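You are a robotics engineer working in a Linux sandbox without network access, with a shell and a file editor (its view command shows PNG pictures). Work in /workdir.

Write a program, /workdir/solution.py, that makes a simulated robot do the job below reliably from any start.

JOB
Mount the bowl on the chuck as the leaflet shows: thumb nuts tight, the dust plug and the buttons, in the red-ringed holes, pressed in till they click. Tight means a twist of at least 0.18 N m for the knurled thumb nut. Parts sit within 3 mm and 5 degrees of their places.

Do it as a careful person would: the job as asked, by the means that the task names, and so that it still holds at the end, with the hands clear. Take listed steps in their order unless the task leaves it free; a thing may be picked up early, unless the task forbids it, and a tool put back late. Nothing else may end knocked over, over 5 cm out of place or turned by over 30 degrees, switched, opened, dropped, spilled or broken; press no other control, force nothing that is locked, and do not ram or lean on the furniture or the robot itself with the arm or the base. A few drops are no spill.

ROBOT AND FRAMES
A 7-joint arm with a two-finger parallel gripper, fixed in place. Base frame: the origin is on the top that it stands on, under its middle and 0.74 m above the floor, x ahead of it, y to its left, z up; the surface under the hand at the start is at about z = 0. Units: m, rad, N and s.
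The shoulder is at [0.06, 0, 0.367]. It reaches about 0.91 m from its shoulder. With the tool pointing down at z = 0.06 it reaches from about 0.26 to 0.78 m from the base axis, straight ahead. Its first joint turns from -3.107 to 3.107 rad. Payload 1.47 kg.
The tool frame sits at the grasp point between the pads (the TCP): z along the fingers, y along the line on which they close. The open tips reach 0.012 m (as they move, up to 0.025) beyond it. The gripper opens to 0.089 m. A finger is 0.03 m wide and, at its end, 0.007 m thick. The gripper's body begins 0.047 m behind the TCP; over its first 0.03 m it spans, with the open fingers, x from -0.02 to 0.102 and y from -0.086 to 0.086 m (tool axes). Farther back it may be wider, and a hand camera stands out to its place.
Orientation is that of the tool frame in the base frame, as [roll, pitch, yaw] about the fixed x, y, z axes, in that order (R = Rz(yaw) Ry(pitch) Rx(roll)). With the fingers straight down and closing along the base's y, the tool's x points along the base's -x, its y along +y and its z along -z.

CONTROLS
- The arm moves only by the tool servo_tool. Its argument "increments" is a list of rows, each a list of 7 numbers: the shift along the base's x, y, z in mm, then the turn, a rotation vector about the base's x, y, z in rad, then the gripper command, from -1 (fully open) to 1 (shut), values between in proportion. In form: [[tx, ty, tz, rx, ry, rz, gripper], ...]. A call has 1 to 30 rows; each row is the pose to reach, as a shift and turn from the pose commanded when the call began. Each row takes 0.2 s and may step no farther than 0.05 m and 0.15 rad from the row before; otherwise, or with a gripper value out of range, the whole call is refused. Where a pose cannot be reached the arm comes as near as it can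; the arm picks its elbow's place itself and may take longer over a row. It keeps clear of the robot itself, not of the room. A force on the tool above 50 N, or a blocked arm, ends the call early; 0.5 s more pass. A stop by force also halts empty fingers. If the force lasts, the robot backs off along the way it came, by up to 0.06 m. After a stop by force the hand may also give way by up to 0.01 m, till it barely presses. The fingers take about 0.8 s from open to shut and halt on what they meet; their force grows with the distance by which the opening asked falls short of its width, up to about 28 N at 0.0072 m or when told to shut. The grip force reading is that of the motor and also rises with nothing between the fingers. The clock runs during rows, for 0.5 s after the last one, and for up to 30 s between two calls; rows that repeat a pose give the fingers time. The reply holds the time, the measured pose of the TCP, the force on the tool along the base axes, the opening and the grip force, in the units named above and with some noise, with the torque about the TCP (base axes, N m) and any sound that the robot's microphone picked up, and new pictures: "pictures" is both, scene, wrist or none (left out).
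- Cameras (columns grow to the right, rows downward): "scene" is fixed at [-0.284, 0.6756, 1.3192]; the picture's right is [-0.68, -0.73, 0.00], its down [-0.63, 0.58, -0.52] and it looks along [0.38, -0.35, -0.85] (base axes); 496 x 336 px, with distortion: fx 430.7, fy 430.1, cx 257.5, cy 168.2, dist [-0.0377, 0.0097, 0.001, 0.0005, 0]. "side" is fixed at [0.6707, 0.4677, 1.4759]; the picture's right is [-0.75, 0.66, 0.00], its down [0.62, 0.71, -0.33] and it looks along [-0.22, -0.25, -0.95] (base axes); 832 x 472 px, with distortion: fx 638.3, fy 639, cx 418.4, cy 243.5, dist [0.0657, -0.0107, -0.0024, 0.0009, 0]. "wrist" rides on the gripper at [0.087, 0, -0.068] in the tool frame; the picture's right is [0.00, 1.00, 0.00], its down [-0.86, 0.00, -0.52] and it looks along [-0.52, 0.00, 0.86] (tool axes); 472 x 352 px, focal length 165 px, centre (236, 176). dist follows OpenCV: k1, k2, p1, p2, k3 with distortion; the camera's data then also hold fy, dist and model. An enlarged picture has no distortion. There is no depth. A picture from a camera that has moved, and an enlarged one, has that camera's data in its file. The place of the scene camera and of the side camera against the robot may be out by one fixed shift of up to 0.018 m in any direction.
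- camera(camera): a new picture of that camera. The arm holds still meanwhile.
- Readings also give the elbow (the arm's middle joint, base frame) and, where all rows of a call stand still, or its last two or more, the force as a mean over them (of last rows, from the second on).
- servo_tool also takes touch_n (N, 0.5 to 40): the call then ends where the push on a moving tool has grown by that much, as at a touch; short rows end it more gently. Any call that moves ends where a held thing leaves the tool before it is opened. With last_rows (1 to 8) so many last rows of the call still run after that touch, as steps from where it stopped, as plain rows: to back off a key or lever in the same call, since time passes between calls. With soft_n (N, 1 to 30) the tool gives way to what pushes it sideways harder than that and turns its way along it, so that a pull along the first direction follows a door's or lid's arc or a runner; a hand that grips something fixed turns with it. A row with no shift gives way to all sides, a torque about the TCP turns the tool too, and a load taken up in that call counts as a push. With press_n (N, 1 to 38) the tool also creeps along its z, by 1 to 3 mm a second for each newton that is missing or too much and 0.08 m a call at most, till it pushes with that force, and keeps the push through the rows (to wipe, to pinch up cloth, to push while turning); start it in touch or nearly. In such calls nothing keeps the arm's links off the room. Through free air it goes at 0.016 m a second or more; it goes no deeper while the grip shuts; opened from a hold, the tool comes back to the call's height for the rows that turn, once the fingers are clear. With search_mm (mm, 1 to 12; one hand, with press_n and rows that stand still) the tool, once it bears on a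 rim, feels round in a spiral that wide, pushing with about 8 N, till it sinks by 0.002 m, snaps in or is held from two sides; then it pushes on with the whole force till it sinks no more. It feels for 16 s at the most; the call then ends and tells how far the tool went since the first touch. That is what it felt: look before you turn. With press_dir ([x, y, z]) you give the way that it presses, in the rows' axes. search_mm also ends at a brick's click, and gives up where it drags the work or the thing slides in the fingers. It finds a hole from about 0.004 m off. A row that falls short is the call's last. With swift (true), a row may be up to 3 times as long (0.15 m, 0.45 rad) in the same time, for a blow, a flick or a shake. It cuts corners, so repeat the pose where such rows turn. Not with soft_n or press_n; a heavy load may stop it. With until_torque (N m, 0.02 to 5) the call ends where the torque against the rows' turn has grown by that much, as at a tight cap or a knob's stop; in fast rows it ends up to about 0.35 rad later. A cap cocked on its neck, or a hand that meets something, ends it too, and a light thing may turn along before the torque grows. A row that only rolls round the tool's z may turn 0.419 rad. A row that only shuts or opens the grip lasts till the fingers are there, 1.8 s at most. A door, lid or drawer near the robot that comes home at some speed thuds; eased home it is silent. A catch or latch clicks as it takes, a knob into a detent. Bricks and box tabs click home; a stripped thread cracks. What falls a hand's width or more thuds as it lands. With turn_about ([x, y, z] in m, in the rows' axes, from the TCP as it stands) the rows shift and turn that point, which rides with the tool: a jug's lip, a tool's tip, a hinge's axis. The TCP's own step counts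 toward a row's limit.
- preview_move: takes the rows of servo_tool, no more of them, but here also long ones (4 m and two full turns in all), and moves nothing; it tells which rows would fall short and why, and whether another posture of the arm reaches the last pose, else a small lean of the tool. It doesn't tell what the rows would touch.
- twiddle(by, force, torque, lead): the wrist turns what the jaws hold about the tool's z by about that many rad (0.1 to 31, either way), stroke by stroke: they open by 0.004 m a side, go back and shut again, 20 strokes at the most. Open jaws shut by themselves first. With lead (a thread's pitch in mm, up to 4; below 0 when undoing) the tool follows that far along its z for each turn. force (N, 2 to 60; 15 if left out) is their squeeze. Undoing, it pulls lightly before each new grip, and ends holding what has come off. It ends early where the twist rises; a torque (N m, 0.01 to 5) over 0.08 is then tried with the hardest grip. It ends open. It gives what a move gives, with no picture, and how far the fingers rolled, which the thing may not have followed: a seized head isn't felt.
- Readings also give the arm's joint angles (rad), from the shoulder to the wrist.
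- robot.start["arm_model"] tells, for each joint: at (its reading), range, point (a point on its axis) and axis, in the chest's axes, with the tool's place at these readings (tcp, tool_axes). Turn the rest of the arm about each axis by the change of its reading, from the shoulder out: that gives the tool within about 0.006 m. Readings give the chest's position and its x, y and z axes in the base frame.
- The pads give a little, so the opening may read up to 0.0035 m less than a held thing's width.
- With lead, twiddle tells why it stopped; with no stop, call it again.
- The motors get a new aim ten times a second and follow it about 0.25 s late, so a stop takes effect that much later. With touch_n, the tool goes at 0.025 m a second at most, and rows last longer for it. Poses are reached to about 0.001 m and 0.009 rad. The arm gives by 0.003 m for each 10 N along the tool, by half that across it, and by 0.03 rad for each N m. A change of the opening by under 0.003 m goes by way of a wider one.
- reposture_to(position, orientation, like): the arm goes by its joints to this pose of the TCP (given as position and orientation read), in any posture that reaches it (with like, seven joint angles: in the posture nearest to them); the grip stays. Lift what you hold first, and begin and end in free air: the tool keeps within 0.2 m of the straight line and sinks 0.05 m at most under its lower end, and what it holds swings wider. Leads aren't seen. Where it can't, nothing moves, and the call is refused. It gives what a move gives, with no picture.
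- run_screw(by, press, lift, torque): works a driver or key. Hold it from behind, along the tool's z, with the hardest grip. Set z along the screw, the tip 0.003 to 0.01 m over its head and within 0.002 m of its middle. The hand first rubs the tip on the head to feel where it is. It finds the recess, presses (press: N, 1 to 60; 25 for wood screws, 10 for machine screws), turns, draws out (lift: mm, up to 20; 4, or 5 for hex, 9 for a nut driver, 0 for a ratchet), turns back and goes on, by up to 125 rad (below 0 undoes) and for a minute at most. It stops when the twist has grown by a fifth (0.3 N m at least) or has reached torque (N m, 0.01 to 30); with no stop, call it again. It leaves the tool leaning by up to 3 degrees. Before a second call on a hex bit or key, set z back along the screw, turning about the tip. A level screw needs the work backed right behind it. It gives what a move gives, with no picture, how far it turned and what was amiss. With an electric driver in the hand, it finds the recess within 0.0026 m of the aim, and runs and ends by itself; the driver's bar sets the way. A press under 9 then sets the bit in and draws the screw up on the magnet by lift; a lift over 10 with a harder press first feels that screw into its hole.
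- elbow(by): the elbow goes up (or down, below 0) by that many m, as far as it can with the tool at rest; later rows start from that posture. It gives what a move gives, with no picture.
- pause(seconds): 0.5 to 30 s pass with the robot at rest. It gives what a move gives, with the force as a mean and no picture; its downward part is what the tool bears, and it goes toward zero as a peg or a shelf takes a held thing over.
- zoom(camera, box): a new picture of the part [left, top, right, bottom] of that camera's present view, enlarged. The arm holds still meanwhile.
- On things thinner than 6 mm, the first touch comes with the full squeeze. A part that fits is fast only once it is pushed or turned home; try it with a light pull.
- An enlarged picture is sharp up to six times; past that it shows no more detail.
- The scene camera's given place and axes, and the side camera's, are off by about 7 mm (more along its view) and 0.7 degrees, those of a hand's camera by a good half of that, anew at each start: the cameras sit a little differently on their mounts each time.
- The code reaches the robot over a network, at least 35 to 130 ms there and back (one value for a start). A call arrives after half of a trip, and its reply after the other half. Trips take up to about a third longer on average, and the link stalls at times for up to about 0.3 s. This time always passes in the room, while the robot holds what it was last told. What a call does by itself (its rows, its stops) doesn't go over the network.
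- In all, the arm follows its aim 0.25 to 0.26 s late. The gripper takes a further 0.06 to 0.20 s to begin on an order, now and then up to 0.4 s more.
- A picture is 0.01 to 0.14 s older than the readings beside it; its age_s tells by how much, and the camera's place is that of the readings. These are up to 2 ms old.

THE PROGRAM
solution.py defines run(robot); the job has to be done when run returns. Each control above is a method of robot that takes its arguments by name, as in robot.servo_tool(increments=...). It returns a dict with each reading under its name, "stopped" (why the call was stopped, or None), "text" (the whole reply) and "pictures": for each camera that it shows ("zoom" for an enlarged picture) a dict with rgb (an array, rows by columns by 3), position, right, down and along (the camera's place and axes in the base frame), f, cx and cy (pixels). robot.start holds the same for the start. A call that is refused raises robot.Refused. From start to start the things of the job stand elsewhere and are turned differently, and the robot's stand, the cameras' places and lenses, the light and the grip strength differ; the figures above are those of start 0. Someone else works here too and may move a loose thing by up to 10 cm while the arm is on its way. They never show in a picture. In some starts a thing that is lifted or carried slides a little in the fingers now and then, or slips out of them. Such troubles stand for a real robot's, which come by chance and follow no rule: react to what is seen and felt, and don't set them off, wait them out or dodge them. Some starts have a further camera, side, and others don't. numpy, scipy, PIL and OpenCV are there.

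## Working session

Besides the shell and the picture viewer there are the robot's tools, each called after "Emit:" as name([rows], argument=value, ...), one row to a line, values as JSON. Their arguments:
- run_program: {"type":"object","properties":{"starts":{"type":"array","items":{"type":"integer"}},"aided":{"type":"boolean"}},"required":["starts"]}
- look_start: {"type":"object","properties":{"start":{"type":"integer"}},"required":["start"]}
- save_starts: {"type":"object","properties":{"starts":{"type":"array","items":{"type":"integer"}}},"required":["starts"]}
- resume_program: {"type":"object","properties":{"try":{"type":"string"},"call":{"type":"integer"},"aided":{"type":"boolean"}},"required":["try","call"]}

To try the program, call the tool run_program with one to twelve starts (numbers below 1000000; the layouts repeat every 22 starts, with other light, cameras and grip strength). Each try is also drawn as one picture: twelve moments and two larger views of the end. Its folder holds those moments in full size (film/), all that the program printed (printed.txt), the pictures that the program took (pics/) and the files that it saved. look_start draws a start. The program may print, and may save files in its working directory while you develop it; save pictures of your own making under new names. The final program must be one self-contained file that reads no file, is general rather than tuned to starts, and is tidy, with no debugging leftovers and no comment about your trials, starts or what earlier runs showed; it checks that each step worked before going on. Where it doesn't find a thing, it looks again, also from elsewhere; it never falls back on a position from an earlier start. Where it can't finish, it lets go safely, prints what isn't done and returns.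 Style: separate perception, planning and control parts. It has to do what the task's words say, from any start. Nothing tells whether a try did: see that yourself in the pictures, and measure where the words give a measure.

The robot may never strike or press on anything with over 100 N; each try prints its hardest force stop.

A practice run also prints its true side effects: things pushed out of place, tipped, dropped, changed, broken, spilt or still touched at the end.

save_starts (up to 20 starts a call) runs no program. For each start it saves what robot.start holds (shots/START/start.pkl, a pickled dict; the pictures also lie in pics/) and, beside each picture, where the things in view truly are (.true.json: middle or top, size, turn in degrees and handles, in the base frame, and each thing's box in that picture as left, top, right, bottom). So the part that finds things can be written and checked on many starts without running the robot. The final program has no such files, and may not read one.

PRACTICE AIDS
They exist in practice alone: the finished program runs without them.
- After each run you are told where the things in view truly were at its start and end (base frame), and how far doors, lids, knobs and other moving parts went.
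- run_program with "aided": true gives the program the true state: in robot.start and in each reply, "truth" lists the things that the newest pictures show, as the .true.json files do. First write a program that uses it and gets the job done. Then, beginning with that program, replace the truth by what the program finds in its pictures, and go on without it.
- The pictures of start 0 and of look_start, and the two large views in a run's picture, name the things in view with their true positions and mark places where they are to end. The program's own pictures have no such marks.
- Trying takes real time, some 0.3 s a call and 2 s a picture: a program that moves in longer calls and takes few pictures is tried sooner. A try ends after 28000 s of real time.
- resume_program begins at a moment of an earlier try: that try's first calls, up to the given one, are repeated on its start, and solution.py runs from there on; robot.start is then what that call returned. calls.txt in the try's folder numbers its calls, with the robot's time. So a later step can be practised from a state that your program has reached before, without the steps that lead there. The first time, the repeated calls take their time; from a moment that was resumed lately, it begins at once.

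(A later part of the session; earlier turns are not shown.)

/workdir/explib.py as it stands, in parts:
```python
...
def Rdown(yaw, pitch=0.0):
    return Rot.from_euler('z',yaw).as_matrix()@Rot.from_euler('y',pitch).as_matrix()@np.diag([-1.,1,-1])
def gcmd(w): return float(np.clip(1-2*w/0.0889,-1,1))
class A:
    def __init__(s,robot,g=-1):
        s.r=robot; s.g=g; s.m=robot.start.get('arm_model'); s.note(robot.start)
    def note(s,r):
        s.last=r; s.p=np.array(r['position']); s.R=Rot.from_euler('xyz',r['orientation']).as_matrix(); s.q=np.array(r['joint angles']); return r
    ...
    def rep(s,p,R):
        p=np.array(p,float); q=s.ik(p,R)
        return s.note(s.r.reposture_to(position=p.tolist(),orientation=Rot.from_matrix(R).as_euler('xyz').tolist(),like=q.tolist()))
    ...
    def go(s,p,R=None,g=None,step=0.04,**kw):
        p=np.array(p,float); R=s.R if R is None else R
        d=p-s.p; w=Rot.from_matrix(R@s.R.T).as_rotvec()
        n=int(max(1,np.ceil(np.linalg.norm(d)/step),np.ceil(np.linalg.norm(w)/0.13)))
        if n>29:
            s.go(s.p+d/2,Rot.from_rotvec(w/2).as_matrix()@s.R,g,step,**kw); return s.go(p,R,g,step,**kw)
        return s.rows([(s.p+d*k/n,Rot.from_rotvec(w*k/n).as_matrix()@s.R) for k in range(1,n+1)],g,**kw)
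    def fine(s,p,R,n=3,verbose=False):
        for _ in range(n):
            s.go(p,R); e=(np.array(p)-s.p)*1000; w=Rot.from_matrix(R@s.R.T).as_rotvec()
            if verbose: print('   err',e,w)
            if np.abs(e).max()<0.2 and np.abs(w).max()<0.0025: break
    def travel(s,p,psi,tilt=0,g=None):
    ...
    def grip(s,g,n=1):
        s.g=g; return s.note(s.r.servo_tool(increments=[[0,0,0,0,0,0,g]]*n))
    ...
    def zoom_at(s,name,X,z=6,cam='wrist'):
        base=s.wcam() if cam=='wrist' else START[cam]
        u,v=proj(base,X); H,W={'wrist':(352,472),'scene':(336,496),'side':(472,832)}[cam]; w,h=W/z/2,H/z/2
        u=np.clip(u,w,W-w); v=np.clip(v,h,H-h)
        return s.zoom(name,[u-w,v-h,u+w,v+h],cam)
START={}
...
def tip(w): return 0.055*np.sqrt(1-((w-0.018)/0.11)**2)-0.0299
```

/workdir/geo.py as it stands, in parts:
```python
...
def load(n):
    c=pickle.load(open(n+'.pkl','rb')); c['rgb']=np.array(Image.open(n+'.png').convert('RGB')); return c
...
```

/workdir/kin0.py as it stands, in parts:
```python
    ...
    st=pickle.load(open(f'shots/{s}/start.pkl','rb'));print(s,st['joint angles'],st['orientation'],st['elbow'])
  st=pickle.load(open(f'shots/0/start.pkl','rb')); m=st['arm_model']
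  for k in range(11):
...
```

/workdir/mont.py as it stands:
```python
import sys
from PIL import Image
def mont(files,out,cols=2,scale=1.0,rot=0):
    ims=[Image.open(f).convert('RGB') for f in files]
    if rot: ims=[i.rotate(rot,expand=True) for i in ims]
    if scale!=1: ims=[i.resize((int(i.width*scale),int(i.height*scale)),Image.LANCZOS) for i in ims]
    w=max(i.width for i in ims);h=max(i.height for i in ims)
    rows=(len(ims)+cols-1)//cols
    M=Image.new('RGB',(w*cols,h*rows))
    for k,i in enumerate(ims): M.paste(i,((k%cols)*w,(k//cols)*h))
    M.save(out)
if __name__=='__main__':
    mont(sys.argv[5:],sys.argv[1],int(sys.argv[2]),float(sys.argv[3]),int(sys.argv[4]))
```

Emit:
run_program(starts=[0])

```text
start 0: the program ran to its end; ended at 39 s after 32 calls; force stops 1, the hardest at 50 N; side effects: none; picture: runs/007_start0/film.png
truly, at the start (base frame, m): bowl jaw middle [0.204, 0.254, 0.005], turned -17.0 degrees; bowl jaw middle [0.185, 0.52, 0.005], turned 105.0 degrees; bowl jaw middle [0.435, 0.308, 0.005], turned 25.0 degrees; bowl jaw middle [0.383, 0.496, 0.005], turned 95.0 degrees; upturned cherry bowl middle [0.497, -0.313, 0.035], turned -35.0 degrees; red dust plug middle [-0.014, -0.23, 0.02], turned 70.0 degrees; knurled thumb nut middle [0.478, 0.127, 0.009], turned -75.0 degrees; rubber button middle [0.337, -0.069, 0.015], turned -163.0 degrees; rubber button middle [0.506, 0.011, 0.015], turned -42.0 degrees; knurled thumb nut middle [0.53, 0.07, 0.009], turned -31.0 degrees; rubber button middle [0.205, -0.433, 0.015], turned 33.0 degrees; knurled thumb nut middle [0.491, -0.064, 0.009], turned -159.0 degrees; rubber button middle [0.145, -0.051, 0.015], turned 46.0 degrees; rubber button middle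 [0.407, -0.122, 0.015], turned -85.0 degrees; knurled thumb nut middle [0.557, 0.006, 0.009], turned 42.0 degrees; rubber button middle [0.159, -0.22, 0.015], turned -168.0 degrees
truly, at the end (base frame, m): bowl jaw middle [0.204, 0.254, 0.005], turned -17.0 degrees; bowl jaw middle [0.185, 0.52, 0.005], turned 105.0 degrees; bowl jaw middle [0.435, 0.308, 0.005], turned 25.0 degrees; bowl jaw middle [0.383, 0.496, 0.005], turned 95.0 degrees; upturned cherry bowl middle [0.497, -0.313, 0.035], turned -35.0 degrees; red dust plug middle [0.33, 0.07, 0.089], turned 161.0 degrees; knurled thumb nut middle [0.478, 0.127, 0.009], turned -75.0 degrees; rubber button middle [0.337, -0.069, 0.015], turned -163.0 degrees; rubber button middle [0.506, 0.011, 0.015], turned -42.0 degrees; knurled thumb nut middle [0.53, 0.07, 0.009], turned -31.0 degrees; rubber button middle [0.165, -0.381, 0.015], turned -69.0 degrees; rubber button middle [0.205, -0.433, 0.015], turned 33.0 degrees; knurled thumb nut middle [0.491, -0.064, 0.009], turned -159.0 degrees; rubber button middle [0.145, -0.051, 0.015], turned 46.0 degrees; rubber button middle [0.407, -0.122, 0.015], turned -85.0 degrees; knurled thumb nut middle [0.557, 0.006, 0.009], turned 42.0 degrees
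42] [-1.562 -0.028 -0.353  3.04  -0.115  0.133 -0.227]
   err [ 0.1     1.3    -0.9115] [ 0.007  -0.0016 -0.0068]
   err [-0.8    -0.8     0.3885] [0.002  0.0036 0.0012]
   err [ 0.3    -0.6     0.2885] [-0.005  -0.0016  0.0022]
[-1.885  0.241  0.117  2.983  0.384 -0.082 -0.581]
grip {'stopped': None, 'position': [-0.0144, -0.2295, 0.0446], 'orientation': [3.138, 0.005, -1.573], 'force': [-0.1, -0.3, 0.7], 'mean force': [0.25, 0.26, 0.03], 'moment': [-0.01, 0.01, 0.0], 'grip_width': 0.0247, 'grip_force': 27.5}
lift {'stopped': None, 'position': [-0.013, -0.229, 0.1977], 'orientation': [-3.14, 0.004, -1.575], 'force': [1.0, 0.0, -0.5], 'moment': [0.03, -0.02, 0.02], 'grip_width': 0.0247, 'grip_force': 28.1}
[-0.291 -0.567  0.627  2.864  0.45   0.801 -0.077]
   err [ 0.1    -0.6    -0.8115] [-0.0004  0.      0.003 ]
   err [-0.2     1.4     0.4885] [-0.0004 -0.002   0.001 ]
   err [-1.4     0.7     0.5885] [-0.0004  0.      0.001 ]
stopped stopped in row 10: the force on the tool changed by as much as was asked; the commanded pose now lies on the row's line, as far along as the tool got
touch {'stopped': "stopped in row 10: the force on the tool changed by as much as was asked; the commanded pose now lies on the row's line, as far along as the tool got", 'position': [0.3292, 0.0699, 0.1144], 'orientation': [3.142, 0.0, -0.001], 'force': [0.7, 0.3, 0.2], 'moment': [0.06, -0.03, 0.02], 'grip_width': 0.0247, 'grip_force': 28.1, 'stopped in row 10': "the force on the tool changed by as much as was asked; the commanded pose now lies on the row's line, as far along as the tool got"}
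-0.01058852339059596
press {'stopped': 'stopped in row 3: the force on the tool passed its limit at 50 N (the readings are from after the stop); the commanded pose is now the measured one', 'position': [0.3296, 0.0701, 0.1144], 'orientation': [-3.14, 0.007, -0.002], 'force': [-0.4, -0.3, 3.1], 'mean force': [-9.82, -2.57, 24.21], 'moment': [-0.12, 0.09, 0.0], 'grip_width': 0.0247, 'grip_force': 27.6, 'stops so far': '1, the hardest at 50 N', 'stopped in row 3': 'the force on the tool passed its limit at 50 N (the readings are from after the stop); the commanded pose is now the measured one'}
-0.01058852339059596
open {'stopped': None, 'position': [0.3294, 0.0698, 0.1132], 'orientation': [3.142, 0.005, -0.003], 'force': [1.7, -0.1, -3.1], 'mean force': [0.18, -0.11, -0.8], 'moment': [-0.01, 0.03, -0.01], 'grip_width': 0.0395, 'grip_force': 0.1, 'stops so far': '1, the hardest at 50 N'}
```

```bash
cd /workdir; d=runs/007_start0; head -12 $d/printed.txt; python3 mont.py tmp/m.png 4 1 180 $d/plug_{top,side,pre,held,held2,held3,in}.png; cat $d/calls.txt | tail -12
```

```text
[-0.316 -0.466 -0.017  2.719 -0.005  0.887 -0.024]
0.07 0.0697 0.0
0.05 0.0497 0.0
0.04 0.0399 0.0
0.03 0.0301 0.0
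0.02 0.0199 0.2
0.0 0.0003 22.8
[-0.0126 -0.3291  0.1988] [-1.117 -0.286 -0.695  2.683 -0.29   0.7   -0.003]
[-0.016  -0.2024  0.2013] [-1.726 -0.805 -0.26   3.06  -0.248  0.887 -0.178]
[-0.0133 -0.2279  0.0842] [-1.562 -0.028 -0.353  3.04  -0.115  0.133 -0.227]
   err [ 0.1     1.3    -0.9115] [ 0.007  -0.0016 -0.0068]
   err [-0.8    -0.8     0.3885] [0.002  0.0036 0.0012]
21 25.6 s zoom
22 29.4 s servo_tool
23 29.6 s zoom
24 30.7 s servo_tool
25 31.6 s servo_tool
26 32.4 s servo_tool
27 32.5 s zoom
28 35.3 s servo_tool
29 36.5 s servo_tool
30 37.7 s servo_tool
31 38.8 s servo_tool
32 38.9 s zoom
```

View /workdir/tmp/m.png

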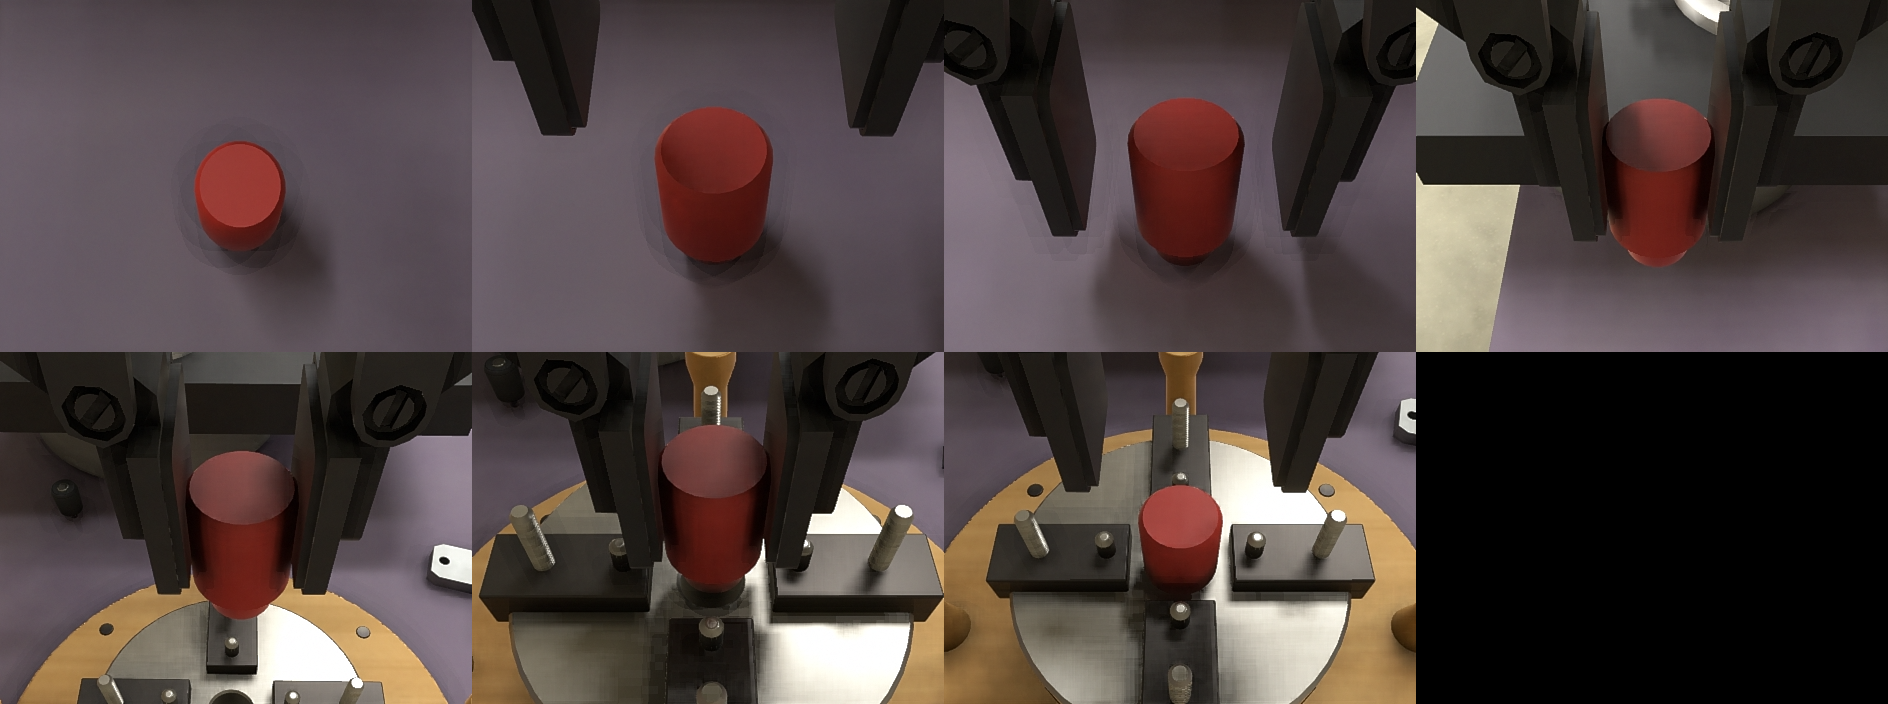

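```bash
cd /workdir; cat > exp1.py <<'EOF'
def run(robot):
    a=A(robot); START.update(robot.start['pictures'])
    a.rep([0.33,0.07,0.2],Rdown(np.pi)); 
    p0=a.p.copy(); R0=a.R.copy()
    def st(tag): print(tag,(a.p-p0)*1000,Rot.from_matrix(a.R@R0.T).as_rotvec()*1000,a.q)
    def raw(d,n=1,**kw):
        a.note(robot.servo_tool(increments=[[*d,0,0,0,-1]]*n,**kw)); st(str(d))
    for _ in range(3): raw([0,0,0])
    a.note(robot.pause(seconds=2)); st('pause')
    for _ in range(6): raw([0.1,0,0])
    for _ in range(6): raw([0,0.3,0])
    for _ in range(6): raw([0,0,-1])
    a.note(robot.pause(seconds=2)); st('pause')
    for _ in range(4): raw([0,0,-5])
    for _ in range(4): raw([0,0,5],4)
    for _ in range(4): raw([0,0,-2],1,touch_n=5)
    for _ in range(3): raw([20,0,0]); raw([-20,0,0])
EOF
cat explib.py exp1.py > solution.py
```

```text
(no output)
```

Emit:
run_program(starts=[0])

```text
start 0: the program ran to its end; ended at 45 s after 42 calls; force stops 0; side effects: none; picture: runs/008_start0/film.png
truly, at the start (base frame, m): bowl jaw middle [0.204, 0.254, 0.005], turned -17.0 degrees; bowl jaw middle [0.185, 0.52, 0.005], turned 105.0 degrees; bowl jaw middle [0.435, 0.308, 0.005], turned 25.0 degrees; bowl jaw middle [0.383, 0.496, 0.005], turned 95.0 degrees; upturned cherry bowl middle [0.497, -0.313, 0.035], turned -35.0 degrees; red dust plug middle [-0.014, -0.23, 0.02], turned 70.0 degrees; knurled thumb nut middle [0.478, 0.127, 0.009], turned -75.0 degrees; rubber button middle [0.337, -0.069, 0.015], turned -163.0 degrees; rubber button middle [0.506, 0.011, 0.015], turned -42.0 degrees; knurled thumb nut middle [0.53, 0.07, 0.009], turned -31.0 degrees; rubber button middle [0.205, -0.433, 0.015], turned 33.0 degrees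; knurled thumb nut middle [0.491, -0.064, 0.009], turned -159.0 degrees; rubber button middle [0.145, -0.051, 0.015], turned 46.0 degrees; rubber button middle [0.407, -0.122, 0.015], turned -85.0 degrees; knurled thumb nut middle [0.557, 0.006, 0.009], turned 42.0 degrees; rubber button middle [0.159, -0.22, 0.015], turned -168.0 degrees
truly, at the end (base frame, m): bowl jaw middle [0.204, 0.254, 0.005], turned -17.0 degrees; bowl jaw middle [0.185, 0.52, 0.005], turned 105.0 degrees; bowl jaw middle [0.435, 0.308, 0.005], turned 25.0 degrees; bowl jaw middle [0.383, 0.496, 0.005], turned 95.0 degrees; upturned cherry bowl middle [0.497, -0.313, 0.035], turned -35.0 degrees; red dust plug middle [-0.014, -0.23, 0.02], turned 70.0 degrees; knurled thumb nut middle [0.478, 0.127, 0.009], turned -75.0 degrees; rubber button middle [0.337, -0.069, 0.015], turned -163.0 degrees; rubber button middle [0.506, 0.011, 0.015], turned -42.0 degrees; knurled thumb nut middle [0.53, 0.07, 0.009], turned -31.0 degrees; rubber button middle [0.165, -0.381, 0.015], turned -69.0 degrees; rubber button middle [0.205, -0.433, 0.015], turned 33.0 degrees; knurled thumb nut middle [0.491, -0.064, 0.009], turned -159.0 degrees; rubber button middle [0.145, -0.051, 0.015], turned 46.0 degrees; rubber button middle [0.407, -0.122, 0.015], turned -85.0 degrees; knurled thumb nut middle [0.557, 0.006, 0.009], turned 42.0 degrees
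69  0.     0.717  0.255]
[0, 0, -1] [ 1.5  1.4 -1.3] [-0.  0.  1.] [ 0.258 -0.44   0.002  2.871  0.     0.714  0.255]
[0, 0, -1] [ 1.5  1.5 -2.6] [-0.  0.  1.] [ 0.257 -0.436  0.002  2.873  0.     0.709  0.255]
[0, 0, -1] [ 0.5  2.1 -3.4] [-0.  0.  1.] [ 0.258 -0.436  0.003  2.876  0.002  0.703  0.257]
[0, 0, -1] [ 0.7  2.2 -4.5] [2.    0.005 0.996] [ 0.258 -0.433  0.003  2.876  0.002  0.7    0.257]
[0, 0, -1] [ 0.7  2.2 -4.5] [2.    0.005 0.996] [ 0.258 -0.433  0.003  2.876  0.002  0.7    0.257]
[0, 0, -1] [ 1.3  2.  -5.9] [2.    0.005 0.996] [ 0.258 -0.426  0.003  2.876  0.002  0.691  0.257]
pause [ 1.1  2.  -6. ] [2.    0.005 0.996] [ 0.258 -0.426  0.003  2.878  0.002  0.691  0.257]
[0, 0, -5] [ -0.1   1.9 -11. ] [-0.  0.  1.] [ 0.258 -0.414  0.003  2.887  0.002  0.672  0.257]
[0, 0, -5] [  0.3   2.3 -15.3] [2.    0.005 0.996] [ 0.258 -0.396  0.003  2.89   0.002  0.649  0.257]
[0, 0, -5] [  0.6   2.  -21. ] [-0.  0.  1.] [ 0.258 -0.375  0.003  2.894  0.002  0.625  0.257]
[0, 0, -5] [  0.6   1.1 -25.4] [-0.  0.  1.] [ 0.257 -0.36   0.002  2.899  0.002  0.604  0.253]
[0, 0, 5] [  0.4   1.1 -20.6] [2.    0.005 0.996] [ 0.257 -0.377  0.002  2.896  0.002  0.625  0.253]
[0, 0, 5] [  0.2   1.  -15.9] [2.    0.005 0.996] [ 0.255 -0.396  0.003  2.892  0.002  0.648  0.253]
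[0, 0, 5] [ -0.2   1.  -10.8] [2.    0.005 0.996] [ 0.255 -0.415  0.003  2.887  0.002  0.672  0.253]
[0, 0, 5] [ 0.5  1.6 -6.1] [2.    0.005 0.996] [ 0.257 -0.429  0.003  2.88   0.002  0.693  0.255]
[0, 0, -2] [ 0.5  1.7 -8.2] [2.    0.005 0.996] [ 0.257 -0.421  0.003  2.882  0.002  0.684  0.255]
[0, 0, -2] [ 0.6  1.7 -9.2] [-0.  0.  1.] [ 0.257 -0.417  0.003  2.883  0.002  0.679  0.255]
[0, 0, -2] [  0.7   1.5 -11.6] [-0.  0.  1.] [ 0.257 -0.408  0.003  2.885  0.002  0.668  0.255]
[0, 0, -2] [  0.8   1.6 -13.5] [2.    0.005 0.996] [ 0.257 -0.401  0.005  2.887  0.002  0.658  0.255]
[20, 0, 0] [ 21.4   1.6 -14.5] [1.995 2.005 0.994] [ 0.246 -0.316 -0.005  2.82  -0.002  0.641  0.241]
[-20, 0, 0] [  2.2   1.6 -13.9] [ 2.005 -1.995  0.998] [ 0.253 -0.396  0.005  2.885  0.002  0.653  0.253]
[20, 0, 0] [ 22.4   1.3 -14.4] [1.995 2.005 0.994] [ 0.244 -0.312 -0.003  2.819 -0.002  0.641  0.239]
[-20, 0, 0] [  2.1   1.6 -13.8] [ 0.005 -2.     1.   ] [ 0.251 -0.396  0.007  2.885  0.003  0.654  0.253]
[20, 0, 0] [ 21.8   1.1 -15. ] [1.995 2.005 0.994] [ 0.243 -0.312 -0.003  2.82  -0.002  0.637  0.237]
[-20, 0, 0] [  1.6   1.1 -14.5] [ 2.005 -1.995  0.998] [ 0.25  -0.398  0.009  2.887  0.003  0.651  0.251]
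```

```bash
cd /workdir; cat runs/008_start0/printed.txt
```

```text
[0, 0, 0] [0.3 0.1 0.4] [2.    0.005 0.996] [ 0.257 -0.452  0.     2.875 -0.002  0.721  0.253]
[0, 0, 0] [0.3 0.1 0.3] [2.    0.005 0.996] [ 0.257 -0.452  0.     2.875 -0.002  0.721  0.253]
[0, 0, 0] [0.3 0.1 0.3] [2.    0.005 0.996] [ 0.257 -0.452  0.     2.875 -0.002  0.721  0.253]
pause [0.3 0.1 0.3] [2.    0.005 0.996] [ 0.257 -0.452 -0.002  2.875 -0.002  0.721  0.253]
[0.1, 0, 0] [0.3 0.1 0.3] [2.    0.005 0.996] [ 0.257 -0.452  0.     2.875 -0.002  0.721  0.253]
[0.1, 0, 0] [0.3 0.1 0.3] [2.    0.005 0.996] [ 0.257 -0.452 -0.002  2.875 -0.002  0.721  0.253]
[0.1, 0, 0] [ 1.1 -0.5  0.2] [2.    0.005 0.996] [ 0.255 -0.449 -0.003  2.873 -0.002  0.721  0.25 ]
[0.1, 0, 0] [ 1.1 -0.6 -0.9] [-0.  0.  1.] [ 0.255 -0.445 -0.002  2.873 -0.002  0.716  0.25 ]
[0.1, 0, 0] [ 1.  -0.6  0. ] [2.    0.005 0.996] [ 0.255 -0.45  -0.002  2.873 -0.002  0.719  0.25 ]
[0.1, 0, 0] [ 1.6 -1.  -0.1] [2.    0.005 0.996] [ 0.253 -0.447 -0.003  2.871 -0.003  0.719  0.248]
[0, 0.3, 0] [ 0.8 -0.6  0. ] [-0.  0.  1.] [ 0.255 -0.449 -0.002  2.873 -0.002  0.719  0.25 ]
[0, 0.3, 0] [ 0.9  0.9 -0.1] [-0.  0.  1.] [ 0.257 -0.447  0.     2.871  0.     0.719  0.255]
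[0, 0.3, 0] [ 0.9  0.8 -0.1] [2.    0.005 0.996] [ 0.257 -0.447  0.     2.871  0.     0.719  0.253]
[0, 0.3, 0] [ 0.9  0.8 -0.1] [2.    0.005 0.996] [ 0.257 -0.447  0.     2.871  0.     0.719  0.253]
[0, 0.3, 0] [ 1.8  1.6 -0.2] [2.    0.005 0.996] [ 0.258 -0.443  0.002  2.869  0.     0.717  0.255]
[0, 0.3, 0] [ 1.7  1.5 -0.2] [2.    0.005 0.996] [ 0.258 -0.443  0.002  2.869  0.     0.717  0.255]
[0, 0, -1] [ 1.5  1.4 -1.3] [-0.  0.  1.] [ 0.258 -0.44   0.002  2.871  0.     0.714  0.255]
[0, 0, -1] [ 1.5  1.5 -2.6] [-0.  0.  1.] [ 0.257 -0.436  0.002  2.873  0.     0.709  0.255]
[0, 0, -1] [ 0.5  2.1 -3.4] [-0.  0.  1.] [ 0.258 -0.436  0.003  2.876  0.002  0.703  0.257]
[0, 0, -1] [ 0.7  2.2 -4.5] [2.    0.005 0.996] [ 0.258 -0.433  0.003  2.876  0.002  0.7    0.257]
[0, 0, -1] [ 0.7  2.2 -4.5] [2.    0.005 0.996] [ 0.258 -0.433  0.003  2.876  0.002  0.7    0.257]
[0, 0, -1] [ 1.3  2.  -5.9] [2.    0.005 0.996] [ 0.258 -0.426  0.003  2.876  0.002  0.691  0.257]
pause [ 1.1  2.  -6. ] [2.    0.005 0.996] [ 0.258 -0.426  0.003  2.878  0.002  0.691  0.257]
[0, 0, -5] [ -0.1   1.9 -11. ] [-0.  0.  1.] [ 0.258 -0.414  0.003  2.887  0.002  0.672  0.257]
[0, 0, -5] [  0.3   2.3 -15.3] [2.    0.005 0.996] [ 0.258 -0.396  0.003  2.89   0.002  0.649  0.257]
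[0, 0, -5] [  0.6   2.  -21. ] [-0.  0.  1.] [ 0.258 -0.375  0.003  2.894  0.002  0.625  0.257]
[0, 0, -5] [  0.6   1.1 -25.4] [-0.  0.  1.] [ 0.257 -0.36   0.002  2.899  0.002  0.604  0.253]
[0, 0, 5] [  0.4   1.1 -20.6] [2.    0.005 0.996] [ 0.257 -0.377  0.002  2.896  0.002  0.625  0.253]
[0, 0, 5] [  0.2   1.  -15.9] [2.    0.005 0.996] [ 0.255 -0.396  0.003  2.892  0.002  0.648  0.253]
[0, 0, 5] [ -0.2   1.  -10.8] [2.    0.005 0.996] [ 0.255 -0.415  0.003  2.887  0.002  0.672  0.253]
[0, 0, 5] [ 0.5  1.6 -6.1] [2.    0.005 0.996] [ 0.257 -0.429  0.003  2.88   0.002  0.693  0.255]
[0, 0, -2] [ 0.5  1.7 -8.2] [2.    0.005 0.996] [ 0.257 -0.421  0.003  2.882  0.002  0.684  0.255]
[0, 0, -2] [ 0.6  1.7 -9.2] [-0.  0.  1.] [ 0.257 -0.417  0.003  2.883  0.002  0.679  0.255]
[0, 0, -2] [  0.7   1.5 -11.6] [-0.  0.  1.] [ 0.257 -0.408  0.003  2.885  0.002  0.668  0.255]
[0, 0, -2] [  0.8   1.6 -13.5] [2.    0.005 0.996] [ 0.257 -0.401  0.005  2.887  0.002  0.658  0.255]
[20, 0, 0] [ 21.4   1.6 -14.5] [1.995 2.005 0.994] [ 0.246 -0.316 -0.005  2.82  -0.002  0.641  0.241]
[-20, 0, 0] [  2.2   1.6 -13.9] [ 2.005 -1.995  0.998] [ 0.253 -0.396  0.005  2.885  0.002  0.653  0.253]
[20, 0, 0] [ 22.4   1.3 -14.4] [1.995 2.005 0.994] [ 0.244 -0.312 -0.003  2.819 -0.002  0.641  0.239]
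[-20, 0, 0] [  2.1   1.6 -13.8] [ 0.005 -2.     1.   ] [ 0.251 -0.396  0.007  2.885  0.003  0.654  0.253]
[20, 0, 0] [ 21.8   1.1 -15. ] [1.995 2.005 0.994] [ 0.243 -0.312 -0.003  2.82  -0.002  0.637  0.237]
[-20, 0, 0] [  1.6   1.1 -14.5] [ 2.005 -1.995  0.998] [ 0.25  -0.398  0.009  2.887  0.003  0.651  0.251]
```

```bash
cd /workdir; cat >> explib.py <<'EOF'
def brief(a,tag=''):
    r=a.last; skip=('text','pictures','truth','elbow','chest position','chest axes','joint angles','clock','stopped','position','orientation','force','moment','grip_width','grip_force','mean force','stops so far')
    print(tag,'p',a.p,'F',r.get('mean force',r['force']),'M',r['moment'],'w',r['grip_width'],r['grip_force'],{k:v for k,v in r.items() if k not in skip and not k.startswith('joints') and not k.startswith('stopped in')})
def raw(a,rows,**kw):
    r=a.note(a.r.servo_tool(increments=[[*map(float,d),0,0,0,a.g] for d in rows],**kw))
    if r['stopped']: print('stopped',r['stopped'][:200])
    return r
EOF
cat > exp1.py <<'EOF'
def run(robot):
    a=A(robot); START.update(robot.start['pictures'])
    C=np.array([0.3289,0.0712,0]); YAW=0.0025
    a.rep([0.35,-0.1,0.25],Rdown(np.pi-0.3))
    X=np.array([-0.014,-0.23,0.0]); psi=np.pi/2
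    a.travel([-0.014,-0.24,0.2],psi,g=gcmd(0.045))
    a.go(X+[0,0,0.085])
    a.fine(X+[0,0,0.025+tip(.025)],Rdown(psi)); off=a.p[2]
    a.grip(1)
    a.go(X+[0,0,0.2],Rdown(psi))
    a.travel(C+[0,0,0.2],np.pi*1.25)
    z0=0.080+off
    a.fine(C+[0,0,z0+0.004],Rdown(np.pi*1.25))
    a.go(C+[0,0,z0-0.02],step=0.002,touch_n=3); brief(a,'touch'); print(a.p[2]-z0)
    for k in range(14):
        raw(a,[[0,0,-0.7]]*3); brief(a,'%.1f'%((a.p[2]-z0)*1000))
        if abs(a.last['force'][2])>28: break
    for k in range(4):
        raw(a,[[0,0,3]]*3); brief(a,'up %.1f'%((a.p[2]-z0)*1000))
        if a.last['force'][2]<-2: break
    a.grip(gcmd(0.04))
    a.go(C+[0,0,0.17])
    a.zoom_at('plug_in',C+[0,0,.09],3)
    # jaw
    J=np.array([0.435,0.308,0]); th=np.radians(25+90); u=np.array([np.cos(th),np.sin(th),0]); G=J+u*(0.043-0.069)
    psi=th
    a.travel(G+[0,0,0.15],psi,g=gcmd(0.05))
    a.go(G+[0,0,0.05]); a.fine(G+[0,0,0.0015+tip(.03)],Rdown(psi)); brief(a,'pre'); off=a.p[2]
    a.zoom_at('jaw_pre',G,2.5)
    a.grip(1); brief(a,'grip')
    a.go(G+[0,0,0.06],step=0.01); a.go(G+[0,0,0.2]); raw(a,[[0,0,0]]*3); brief(a,'lift')
    a.zoom_at('jaw_held',a.p-[0,0,0.017],2.5)
    th=YAW+np.pi; u=np.array([np.cos(th),np.sin(th),0]); G=C+u*0.043
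    a.travel(G+[0,0,0.2],th)
    z0=0.088+off
    a.fine(G+[0,0,z0+0.03],Rdown(th)); brief(a,'over')
    a.zoom_at('jaw_held2',a.p-[0,0,0.017],2.5)
    a.zoom_at('jaw_side',a.p-[0,0,0.017],6,'side')
    a.zoom_at('jaw_scene',a.p-[0,0,0.017],6,'scene')
    a.go(G+[0,0,z0-0.004],step=0.002,touch_n=4); brief(a,'touch %.1f'%((a.p[2]-z0)*1000))
    a.zoom_at('jaw_touch',a.p-[0,0,0.017],2.5)
EOF
cat explib.py exp1.py > solution.py
```

```text
(no output)
```

Emit:
run_program(starts=[0])

```text
start 0: the program ran to its end; ended at 71 s after 54 calls; force stops 0; side effects: bj jaw2 is still touched; picture: runs/009_start0/film.png
truly, at the start (base frame, m): bowl jaw middle [0.204, 0.254, 0.005], turned -17.0 degrees; bowl jaw middle [0.185, 0.52, 0.005], turned 105.0 degrees; bowl jaw middle [0.435, 0.308, 0.005], turned 25.0 degrees; bowl jaw middle [0.383, 0.496, 0.005], turned 95.0 degrees; upturned cherry bowl middle [0.497, -0.313, 0.035], turned -35.0 degrees; red dust plug middle [-0.014, -0.23, 0.02], turned 70.0 degrees; knurled thumb nut middle [0.478, 0.127, 0.009], turned -75.0 degrees; rubber button middle [0.337, -0.069, 0.015], turned -163.0 degrees; rubber button middle [0.506, 0.011, 0.015], turned -42.0 degrees; knurled thumb nut middle [0.53, 0.07, 0.009], turned -31.0 degrees; rubber button middle [0.205, -0.433, 0.015], turned 33.0 degrees; knurled thumb nut middle [0.491, -0.064, 0.009], turned -159.0 degrees; rubber button middle [0.145, -0.051, 0.015], turned 46.0 degrees; rubber button middle [0.407, -0.122, 0.015], turned -85.0 degrees; knurled thumb nut middle [0.557, 0.006, 0.009], turned 42.0 degrees; rubber button middle [0.159, -0.22, 0.015], turned -168.0 degrees
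truly, at the end (base frame, m): bowl jaw middle [0.204, 0.254, 0.005], turned -17.0 degrees; bowl jaw middle [0.185, 0.52, 0.005], turned 105.0 degrees; bowl jaw middle [0.26, 0.07, 0.1], turned 90.0 degrees; bowl jaw middle [0.383, 0.496, 0.005], turned 95.0 degrees; upturned cherry bowl middle [0.497, -0.313, 0.035], turned -35.0 degrees; red dust plug middle [0.33, 0.07, 0.089], turned -156.0 degrees; knurled thumb nut middle [0.478, 0.127, 0.009], turned -75.0 degrees; rubber button middle [0.337, -0.069, 0.015], turned -163.0 degrees; rubber button middle [0.506, 0.011, 0.015], turned -42.0 degrees; knurled thumb nut middle [0.53, 0.07, 0.009], turned -31.0 degrees; rubber button middle [0.205, -0.433, 0.015], turned 33.0 degrees; knurled thumb nut middle [0.491, -0.064, 0.009], turned -159.0 degrees; rubber button middle [0.145, -0.051, 0.015], turned 46.0 degrees; rubber button middle [0.407, -0.122, 0.015], turned -85.0 degrees; knurled thumb nut middle [0.557, 0.006, 0.009], turned 42.0 degrees; rubber button middle [0.159, -0.22, 0.015], turned -168.0 degrees
hanged by as much as was asked; the commanded pose now lies on the row's line, as far along as the tool got
touch p [0.3299 0.0703 0.1272] F [-1.0, -0.8, 0.6] M [-0.03, -0.04, 0.03] w 0.0248 27.9 {}
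-0.002899999999999986
-3.8 p [0.3303 0.07   0.1263] F [0.29, -0.97, 0.42] M [-0.08, -0.04, 0.0] w 0.0248 27.9 {}
-3.8 p [0.3301 0.0701 0.1263] F [1.57, -2.45, -0.56] M [-0.11, -0.09, 0.03] w 0.0248 28.4 {}
-4.2 p [0.3301 0.0702 0.1259] F [1.2, -2.62, 0.87] M [-0.15, -0.05, 0.02] w 0.0248 27.9 {}
-5.2 p [0.3302 0.0701 0.1249] F [1.06, -0.66, 0.04] M [-0.04, -0.01, 0.03] w 0.0248 28.1 {}
-5.7 p [0.3301 0.0702 0.1244] F [1.45, -1.95, 0.96] M [-0.12, -0.08, 0.03] w 0.0248 28.3 {}
-6.4 p [0.33   0.0705 0.1237] F [1.19, -4.05, 1.22] M [-0.18, -0.05, 0.0] w 0.0248 28.0 {}
-6.9 p [0.33   0.0702 0.1232] F [1.76, -3.0, 1.14] M [-0.15, -0.08, 0.02] w 0.0248 28.7 {}
-7.4 p [0.3299 0.0702 0.1227] F [1.86, -2.72, 0.78] M [-0.14, -0.07, 0.01] w 0.0248 27.7 {}
-8.1 p [0.3299 0.0704 0.122 ] F [1.83, -2.41, 1.09] M [-0.09, -0.06, -0.01] w 0.0248 28.6 {}
-8.2 p [0.3299 0.0703 0.1219] F [1.25, -3.01, 2.23] M [-0.09, -0.1, -0.03] w 0.0248 27.6 {}
-8.3 p [0.3299 0.0703 0.1218] F [-0.76, -3.24, 5.65] M [-0.04, -0.06, 0.03] w 0.0248 27.7 {}
-8.3 p [0.3299 0.0703 0.1218] F [-2.02, -3.63, 9.85] M [-0.05, -0.07, 0.01] w 0.0248 27.9 {}
-8.3 p [0.3299 0.0703 0.1218] F [-2.04, -3.8, 9.33] M [-0.05, -0.08, 0.05] w 0.0248 27.8 {}
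-8.4 p [0.3299 0.0703 0.1217] F [-3.18, -4.04, 12.2] M [-0.06, -0.07, 0.02] w 0.0248 27.6 {}
up -8.3 p [0.3299 0.0703 0.1218] F [0.89, -3.14, 2.61] M [-0.1, -0.08, 0.02] w 0.0248 28.2 {}
up -6.5 p [0.3297 0.0703 0.1236] F [2.43, -2.58, -1.17] M [-0.13, -0.09, -0.04] w 0.0248 28.1 {}
up -2.6 p [0.3292 0.0708 0.1275] F [1.75, -1.94, 0.48] M [-0.07, -0.04, 0.03] w 0.0248 27.9 {}
up -0.6 p [0.329  0.071  0.1295] F [0.1, -0.01, -0.2] M [0.01, -0.03, 0.01] w 0.0248 28.2 {}
pre p [0.4458 0.2839 0.027 ] F [0.7, 0.5, -0.6] M [0.01, -0.02, 0.01] w 0.0497 0.0 {}
grip p [0.446  0.2838 0.0267] F [-0.31, 0.19, 0.14] M [0.01, -0.07, 0.04] w 0.0301 27.9 {}
lift p [0.4466 0.286  0.2006] F [-0.02, 0.18, -2.17] M [-0.05, -0.02, 0.0] w 0.0301 27.7 {}
over p [0.2866 0.0698 0.1452] F [-0.7, -1.2, -2.0] M [0.02, -0.09, -0.04] w 0.0301 28.2 {}
stopped stopped in row 15: the force on the tool changed by as much as was asked; the commanded pose now lies on the row's line, as far along as the tool got
touch 6.3 p [0.2866 0.0702 0.1213] F [0.7, -0.1, -2.0] M [0.0, -0.09, 0.03] w 0.0301 27.7 {}
```

```bash
cd /workdir; d=runs/009_start0; cat $d/printed.txt | head -14;  python3 mont.py tmp/m.png 4 1 180 $d/plug_in.png $d/jaw_{pre,held,held2,touch,scene}.png; tail -3 $d/calls.txt
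```

```text
stopped stopped in row 5: the force on the tool changed by as much as was asked; the commanded pose now lies on the row's line, as far along as the tool got
touch p [0.3299 0.0703 0.1272] F [-1.0, -0.8, 0.6] M [-0.03, -0.04, 0.03] w 0.0248 27.9 {}
-0.002899999999999986
-3.8 p [0.3303 0.07   0.1263] F [0.29, -0.97, 0.42] M [-0.08, -0.04, 0.0] w 0.0248 27.9 {}
-3.8 p [0.3301 0.0701 0.1263] F [1.57, -2.45, -0.56] M [-0.11, -0.09, 0.03] w 0.0248 28.4 {}
-4.2 p [0.3301 0.0702 0.1259] F [1.2, -2.62, 0.87] M [-0.15, -0.05, 0.02] w 0.0248 27.9 {}
-5.2 p [0.3302 0.0701 0.1249] F [1.06, -0.66, 0.04] M [-0.04, -0.01, 0.03] w 0.0248 28.1 {}
-5.7 p [0.3301 0.0702 0.1244] F [1.45, -1.95, 0.96] M [-0.12, -0.08, 0.03] w 0.0248 28.3 {}
-6.4 p [0.33   0.0705 0.1237] F [1.19, -4.05, 1.22] M [-0.18, -0.05, 0.0] w 0.0248 28.0 {}
-6.9 p [0.33   0.0702 0.1232] F [1.76, -3.0, 1.14] M [-0.15, -0.08, 0.02] w 0.0248 28.7 {}
-7.4 p [0.3299 0.0702 0.1227] F [1.86, -2.72, 0.78] M [-0.14, -0.07, 0.01] w 0.0248 27.7 {}
-8.1 p [0.3299 0.0704 0.122 ] F [1.83, -2.41, 1.09] M [-0.09, -0.06, -0.01] w 0.0248 28.6 {}
-8.2 p [0.3299 0.0703 0.1219] F [1.25, -3.01, 2.23] M [-0.09, -0.1, -0.03] w 0.0248 27.6 {}
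-8.3 p [0.3299 0.0703 0.1218] F [-0.76, -3.24, 5.65] M [-0.04, -0.06, 0.03] w 0.0248 27.7 {}
52 67.4 s zoom
53 71.1 s servo_tool
54 71.2 s zoom
```

View /workdir/tmp/m.png

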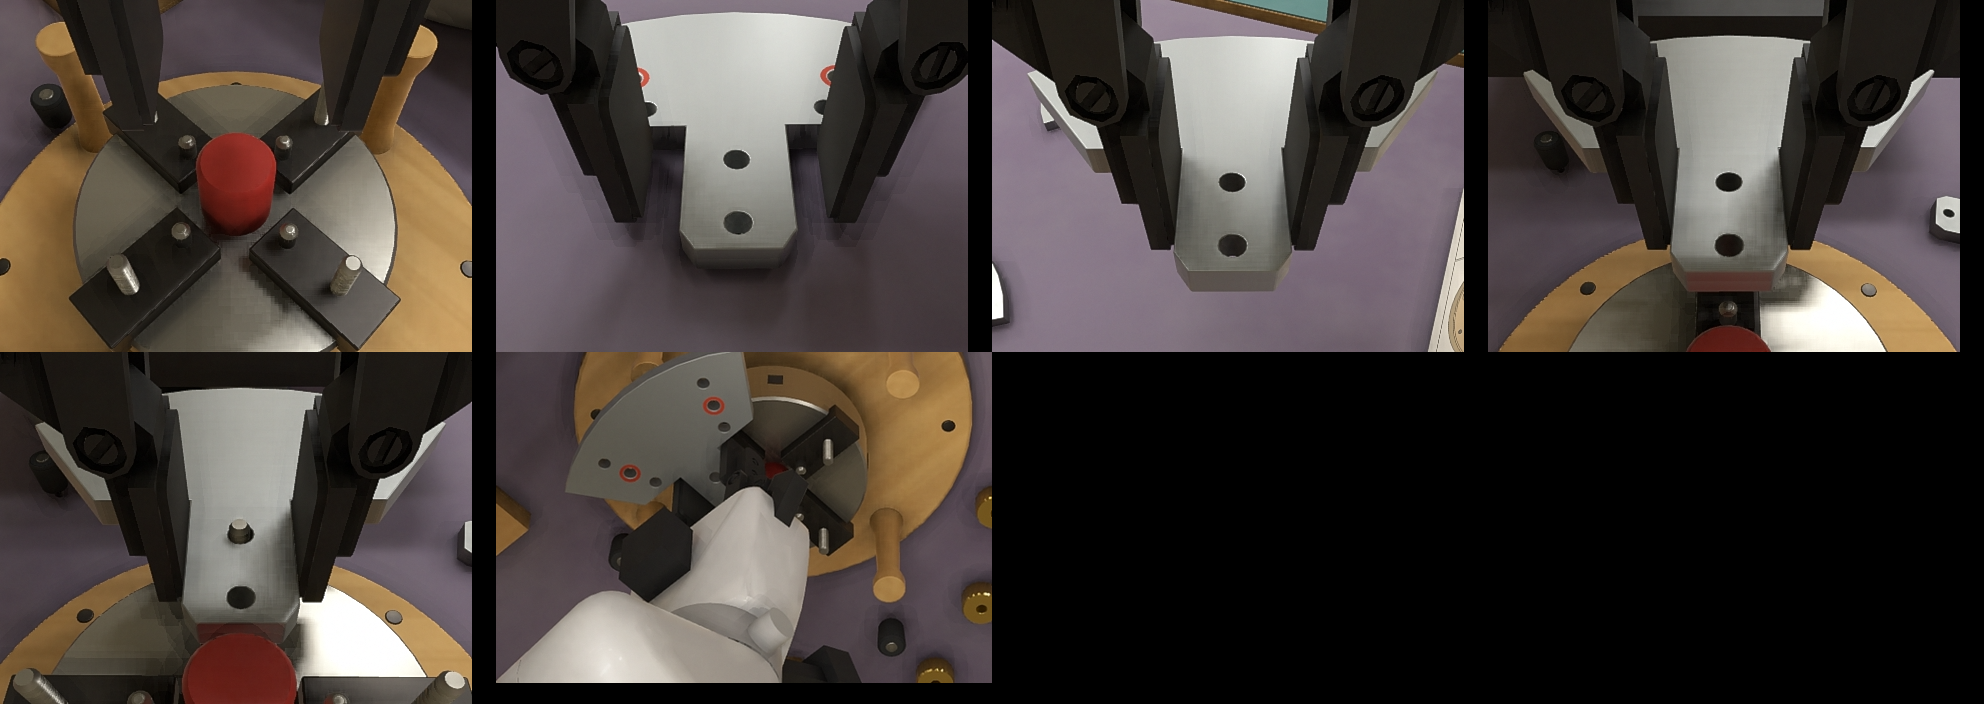

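```bash
cd /workdir; python3 - <<'EOF'
import pickle
m=pickle.load(open('shots/0/start.pkl','rb'))['arm_model']
s=open('explib.py').read().replace("robot.start.get('arm_model')","robot.start.get('arm_model',MODEL)")
s+="MODEL=%r\n"%m
open('explib.py','w').write(s)
EOF
cat > exp1.py <<'EOF'
def run(robot):
    a=A(robot,1)
    C=np.array([0.330,0.070,0]); z0=0.088+0.027
    for k in range(10):
        raw(a,[[0,0,-1.5]]*3); brief(a,'%.1f'%((a.p[2]-z0)*1000))
        if a.last['force'][2]>10: break
    a.grip(gcmd(0.042)); brief(a,'open')
    a.go(a.p+[0,0,0.05]); a.zoom_at('jaw_on',C+[-0.04,0,0.098],3)
    a.go(C+[0,0,0.16],Rdown(np.pi),g=1); a.grip(1)
    a.go(C+[0,0,0.12],step=0.003,touch_n=3); brief(a,'touch plug')
    for k in range(14):
        raw(a,[[0,0,-1]]*3); brief(a,'press')
        if a.last['force'][2]>35: break
    a.go(C+[0,0,0.18])
    X=np.array([0.478,0.127,0]); psi=np.pi
    a.travel(X+[0,0,0.18],psi,g=gcmd(0.045))
    a.go(X+[0,0,0.05]); a.fine(X+[0,0,0.005+tip(.026)],Rdown(psi)); off=a.p[2]
    a.grip(1); brief(a,'nut')
    a.go(X+[0,0,0.18]); a.zoom_at('nut_held',a.p-[0,0,0.015],4)
    G=C+[-0.046,0,0]
    a.travel(G+[0,0,0.18],psi)
    a.fine(G+[0,0,off+0.118],Rdown(psi))
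    a.go(G+[0,0,off+0.098],step=0.002,touch_n=3); brief(a,'touch %.4f'%(a.p[2]-off))
    a.zoom_at('nut_touch',a.p-[0,0,0.015],4)
EOF
cat explib.py exp1.py > solution.py
```

```text
(no output)
```

Emit:
resume_program(try="009_start0", call=54)

```text
start 0: the program ran to its end; ended at 122 s after 42 calls; force stops 0; side effects: none; picture: runs/010_start0/film.png
truly, at the start (base frame, m): bowl jaw middle [0.204, 0.254, 0.005], turned -17.0 degrees; bowl jaw middle [0.185, 0.52, 0.005], turned 105.0 degrees; bowl jaw middle [0.435, 0.308, 0.005], turned 25.0 degrees; bowl jaw middle [0.383, 0.496, 0.005], turned 95.0 degrees; upturned cherry bowl middle [0.497, -0.313, 0.035], turned -35.0 degrees; red dust plug middle [-0.014, -0.23, 0.02], turned 70.0 degrees; knurled thumb nut middle [0.478, 0.127, 0.009], turned -75.0 degrees; rubber button middle [0.337, -0.069, 0.015], turned -163.0 degrees; rubber button middle [0.506, 0.011, 0.015], turned -42.0 degrees; knurled thumb nut middle [0.53, 0.07, 0.009], turned -31.0 degrees; rubber button middle [0.205, -0.433, 0.015], turned 33.0 degrees; knurled thumb nut middle [0.491, -0.064, 0.009], turned -159.0 degrees; rubber button middle [0.145, -0.051, 0.015], turned 46.0 degrees; rubber button middle [0.407, -0.122, 0.015], turned -85.0 degrees; knurled thumb nut middle [0.557, 0.006, 0.009], turned 42.0 degrees; rubber button middle [0.159, -0.22, 0.015], turned -168.0 degrees
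truly, at the end (base frame, m): bowl jaw middle [0.204, 0.254, 0.005], turned -17.0 degrees; bowl jaw middle [0.185, 0.52, 0.005], turned 105.0 degrees; bowl jaw middle [0.261, 0.07, 0.093], turned 90.0 degrees; bowl jaw middle [0.383, 0.496, 0.005], turned 95.0 degrees; upturned cherry bowl middle [0.497, -0.313, 0.035], turned -35.0 degrees; red dust plug middle [0.33, 0.07, 0.088], turned -156.0 degrees; knurled thumb nut middle [0.477, 0.138, 0.009], turned -86.0 degrees; rubber button middle [0.337, -0.069, 0.015], turned -163.0 degrees; rubber button middle [0.506, 0.011, 0.015], turned -42.0 degrees; knurled thumb nut middle [0.53, 0.07, 0.009], turned -31.0 degrees; rubber button middle [0.205, -0.433, 0.015], turned 33.0 degrees; knurled thumb nut middle [0.491, -0.064, 0.009], turned -159.0 degrees; rubber button middle [0.145, -0.051, 0.015], turned 46.0 degrees; rubber button middle [0.407, -0.122, 0.015], turned -85.0 degrees; knurled thumb nut middle [0.557, 0.006, 0.009], turned 42.0 degrees; rubber button middle [0.159, -0.22, 0.015], turned -168.0 degrees
-0.05] w 0.0301 27.8 {}
0.7 p [0.2868 0.0697 0.1157] F [2.33, 0.68, -1.71] M [0.01, -0.13, 0.03] w 0.0301 28.0 {}
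-0.3 p [0.2871 0.0699 0.1147] F [3.21, -1.61, -0.92] M [-0.01, -0.1, -0.02] w 0.0301 28.2 {}
-0.5 p [0.2872 0.0701 0.1145] F [1.76, -2.24, 2.58] M [-0.08, -0.22, -0.05] w 0.0301 28.0 {}
-0.5 p [0.2873 0.0703 0.1145] F [0.28, -2.87, 6.26] M [-0.1, -0.28, -0.04] w 0.0301 27.8 {}
-0.6 p [0.2873 0.0702 0.1144] F [-3.68, 1.12, 13.48] M [-0.09, -0.13, -0.04] w 0.0301 28.1 {}
open p [0.2872 0.0705 0.1143] F [0.43, 0.11, -0.17] M [0.0, 0.01, 0.02] w 0.0415 0.1 {}
stopped stopped in row 12: the force on the tool changed by as much as was asked; the commanded pose now lies on the row's line, as far along as the tool got
touch plug p [0.3298 0.071  0.1327] F [-0.3, 0.2, -0.3] M [0.03, -0.01, -0.01] w 0.0002 22.8 {'heard': 'snap'}
press p [0.3302 0.071  0.1325] F [-0.12, 0.07, 2.38] M [0.02, -0.03, -0.01] w 0.0002 22.5 {}
press p [0.3296 0.071  0.1325] F [1.85, -0.15, 2.51] M [-0.02, -0.11, -0.02] w 0.0002 23.0 {}
press p [0.3297 0.071  0.1325] F [-1.03, -0.14, 6.83] M [-0.02, 0.02, 0.05] w 0.0002 22.3 {}
press p [0.3298 0.071  0.1325] F [-2.02, -0.73, 9.53] M [-0.04, 0.01, -0.01] w 0.0002 22.6 {}
press p [0.3298 0.0709 0.1324] F [-2.34, 1.21, 12.43] M [-0.03, 0.08, -0.01] w 0.0002 22.3 {}
press p [0.3298 0.0709 0.1324] F [-3.79, 0.89, 15.5] M [0.01, 0.07, -0.03] w 0.0002 22.5 {}
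press p [0.3299 0.071  0.1324] F [-5.99, -1.34, 19.26] M [-0.02, 0.03, 0.0] w 0.0002 22.1 {}
press p [0.3299 0.071  0.1324] F [-7.5, -1.57, 22.65] M [-0.07, 0.11, -0.03] w 0.0002 21.9 {}
press p [0.33   0.0711 0.1324] F [-8.51, -2.13, 25.81] M [-0.03, 0.17, 0.02] w 0.0002 21.9 {}
press p [0.3301 0.0711 0.1324] F [-9.32, -2.69, 28.77] M [-0.03, 0.14, 0.05] w 0.0002 22.2 {}
press p [0.3302 0.0711 0.1324] F [-9.67, -1.51, 31.14] M [-0.06, 0.18, -0.03] w 0.0002 21.7 {}
press p [0.3303 0.0711 0.1324] F [-11.19, -1.75, 34.1] M [-0.03, 0.25, 0.03] w 0.0002 21.8 {}
press p [0.3303 0.0712 0.1323] F [-12.05, -2.42, 37.34] M [-0.07, 0.27, 0.0] w 0.0002 22.6 {}
nut p [0.478  0.1276 0.029 ] F [-0.16, 0.05, -0.23] M [-0.04, 0.01, 0.02] w 0.0261 28.0 {}
stopped stopped in row 1: the held thing left the tool; the commanded pose is now the measured one
stopped stopped in row 9: the force on the tool changed by as much as was asked; the commanded pose now lies on the row's line, as far along as the tool got
touch 0.1044 p [0.2845 0.0699 0.1335] F [0.8, 0.3, -0.8] M [0.0, 0.01, -0.01] w 0.0 21.4 {}
```

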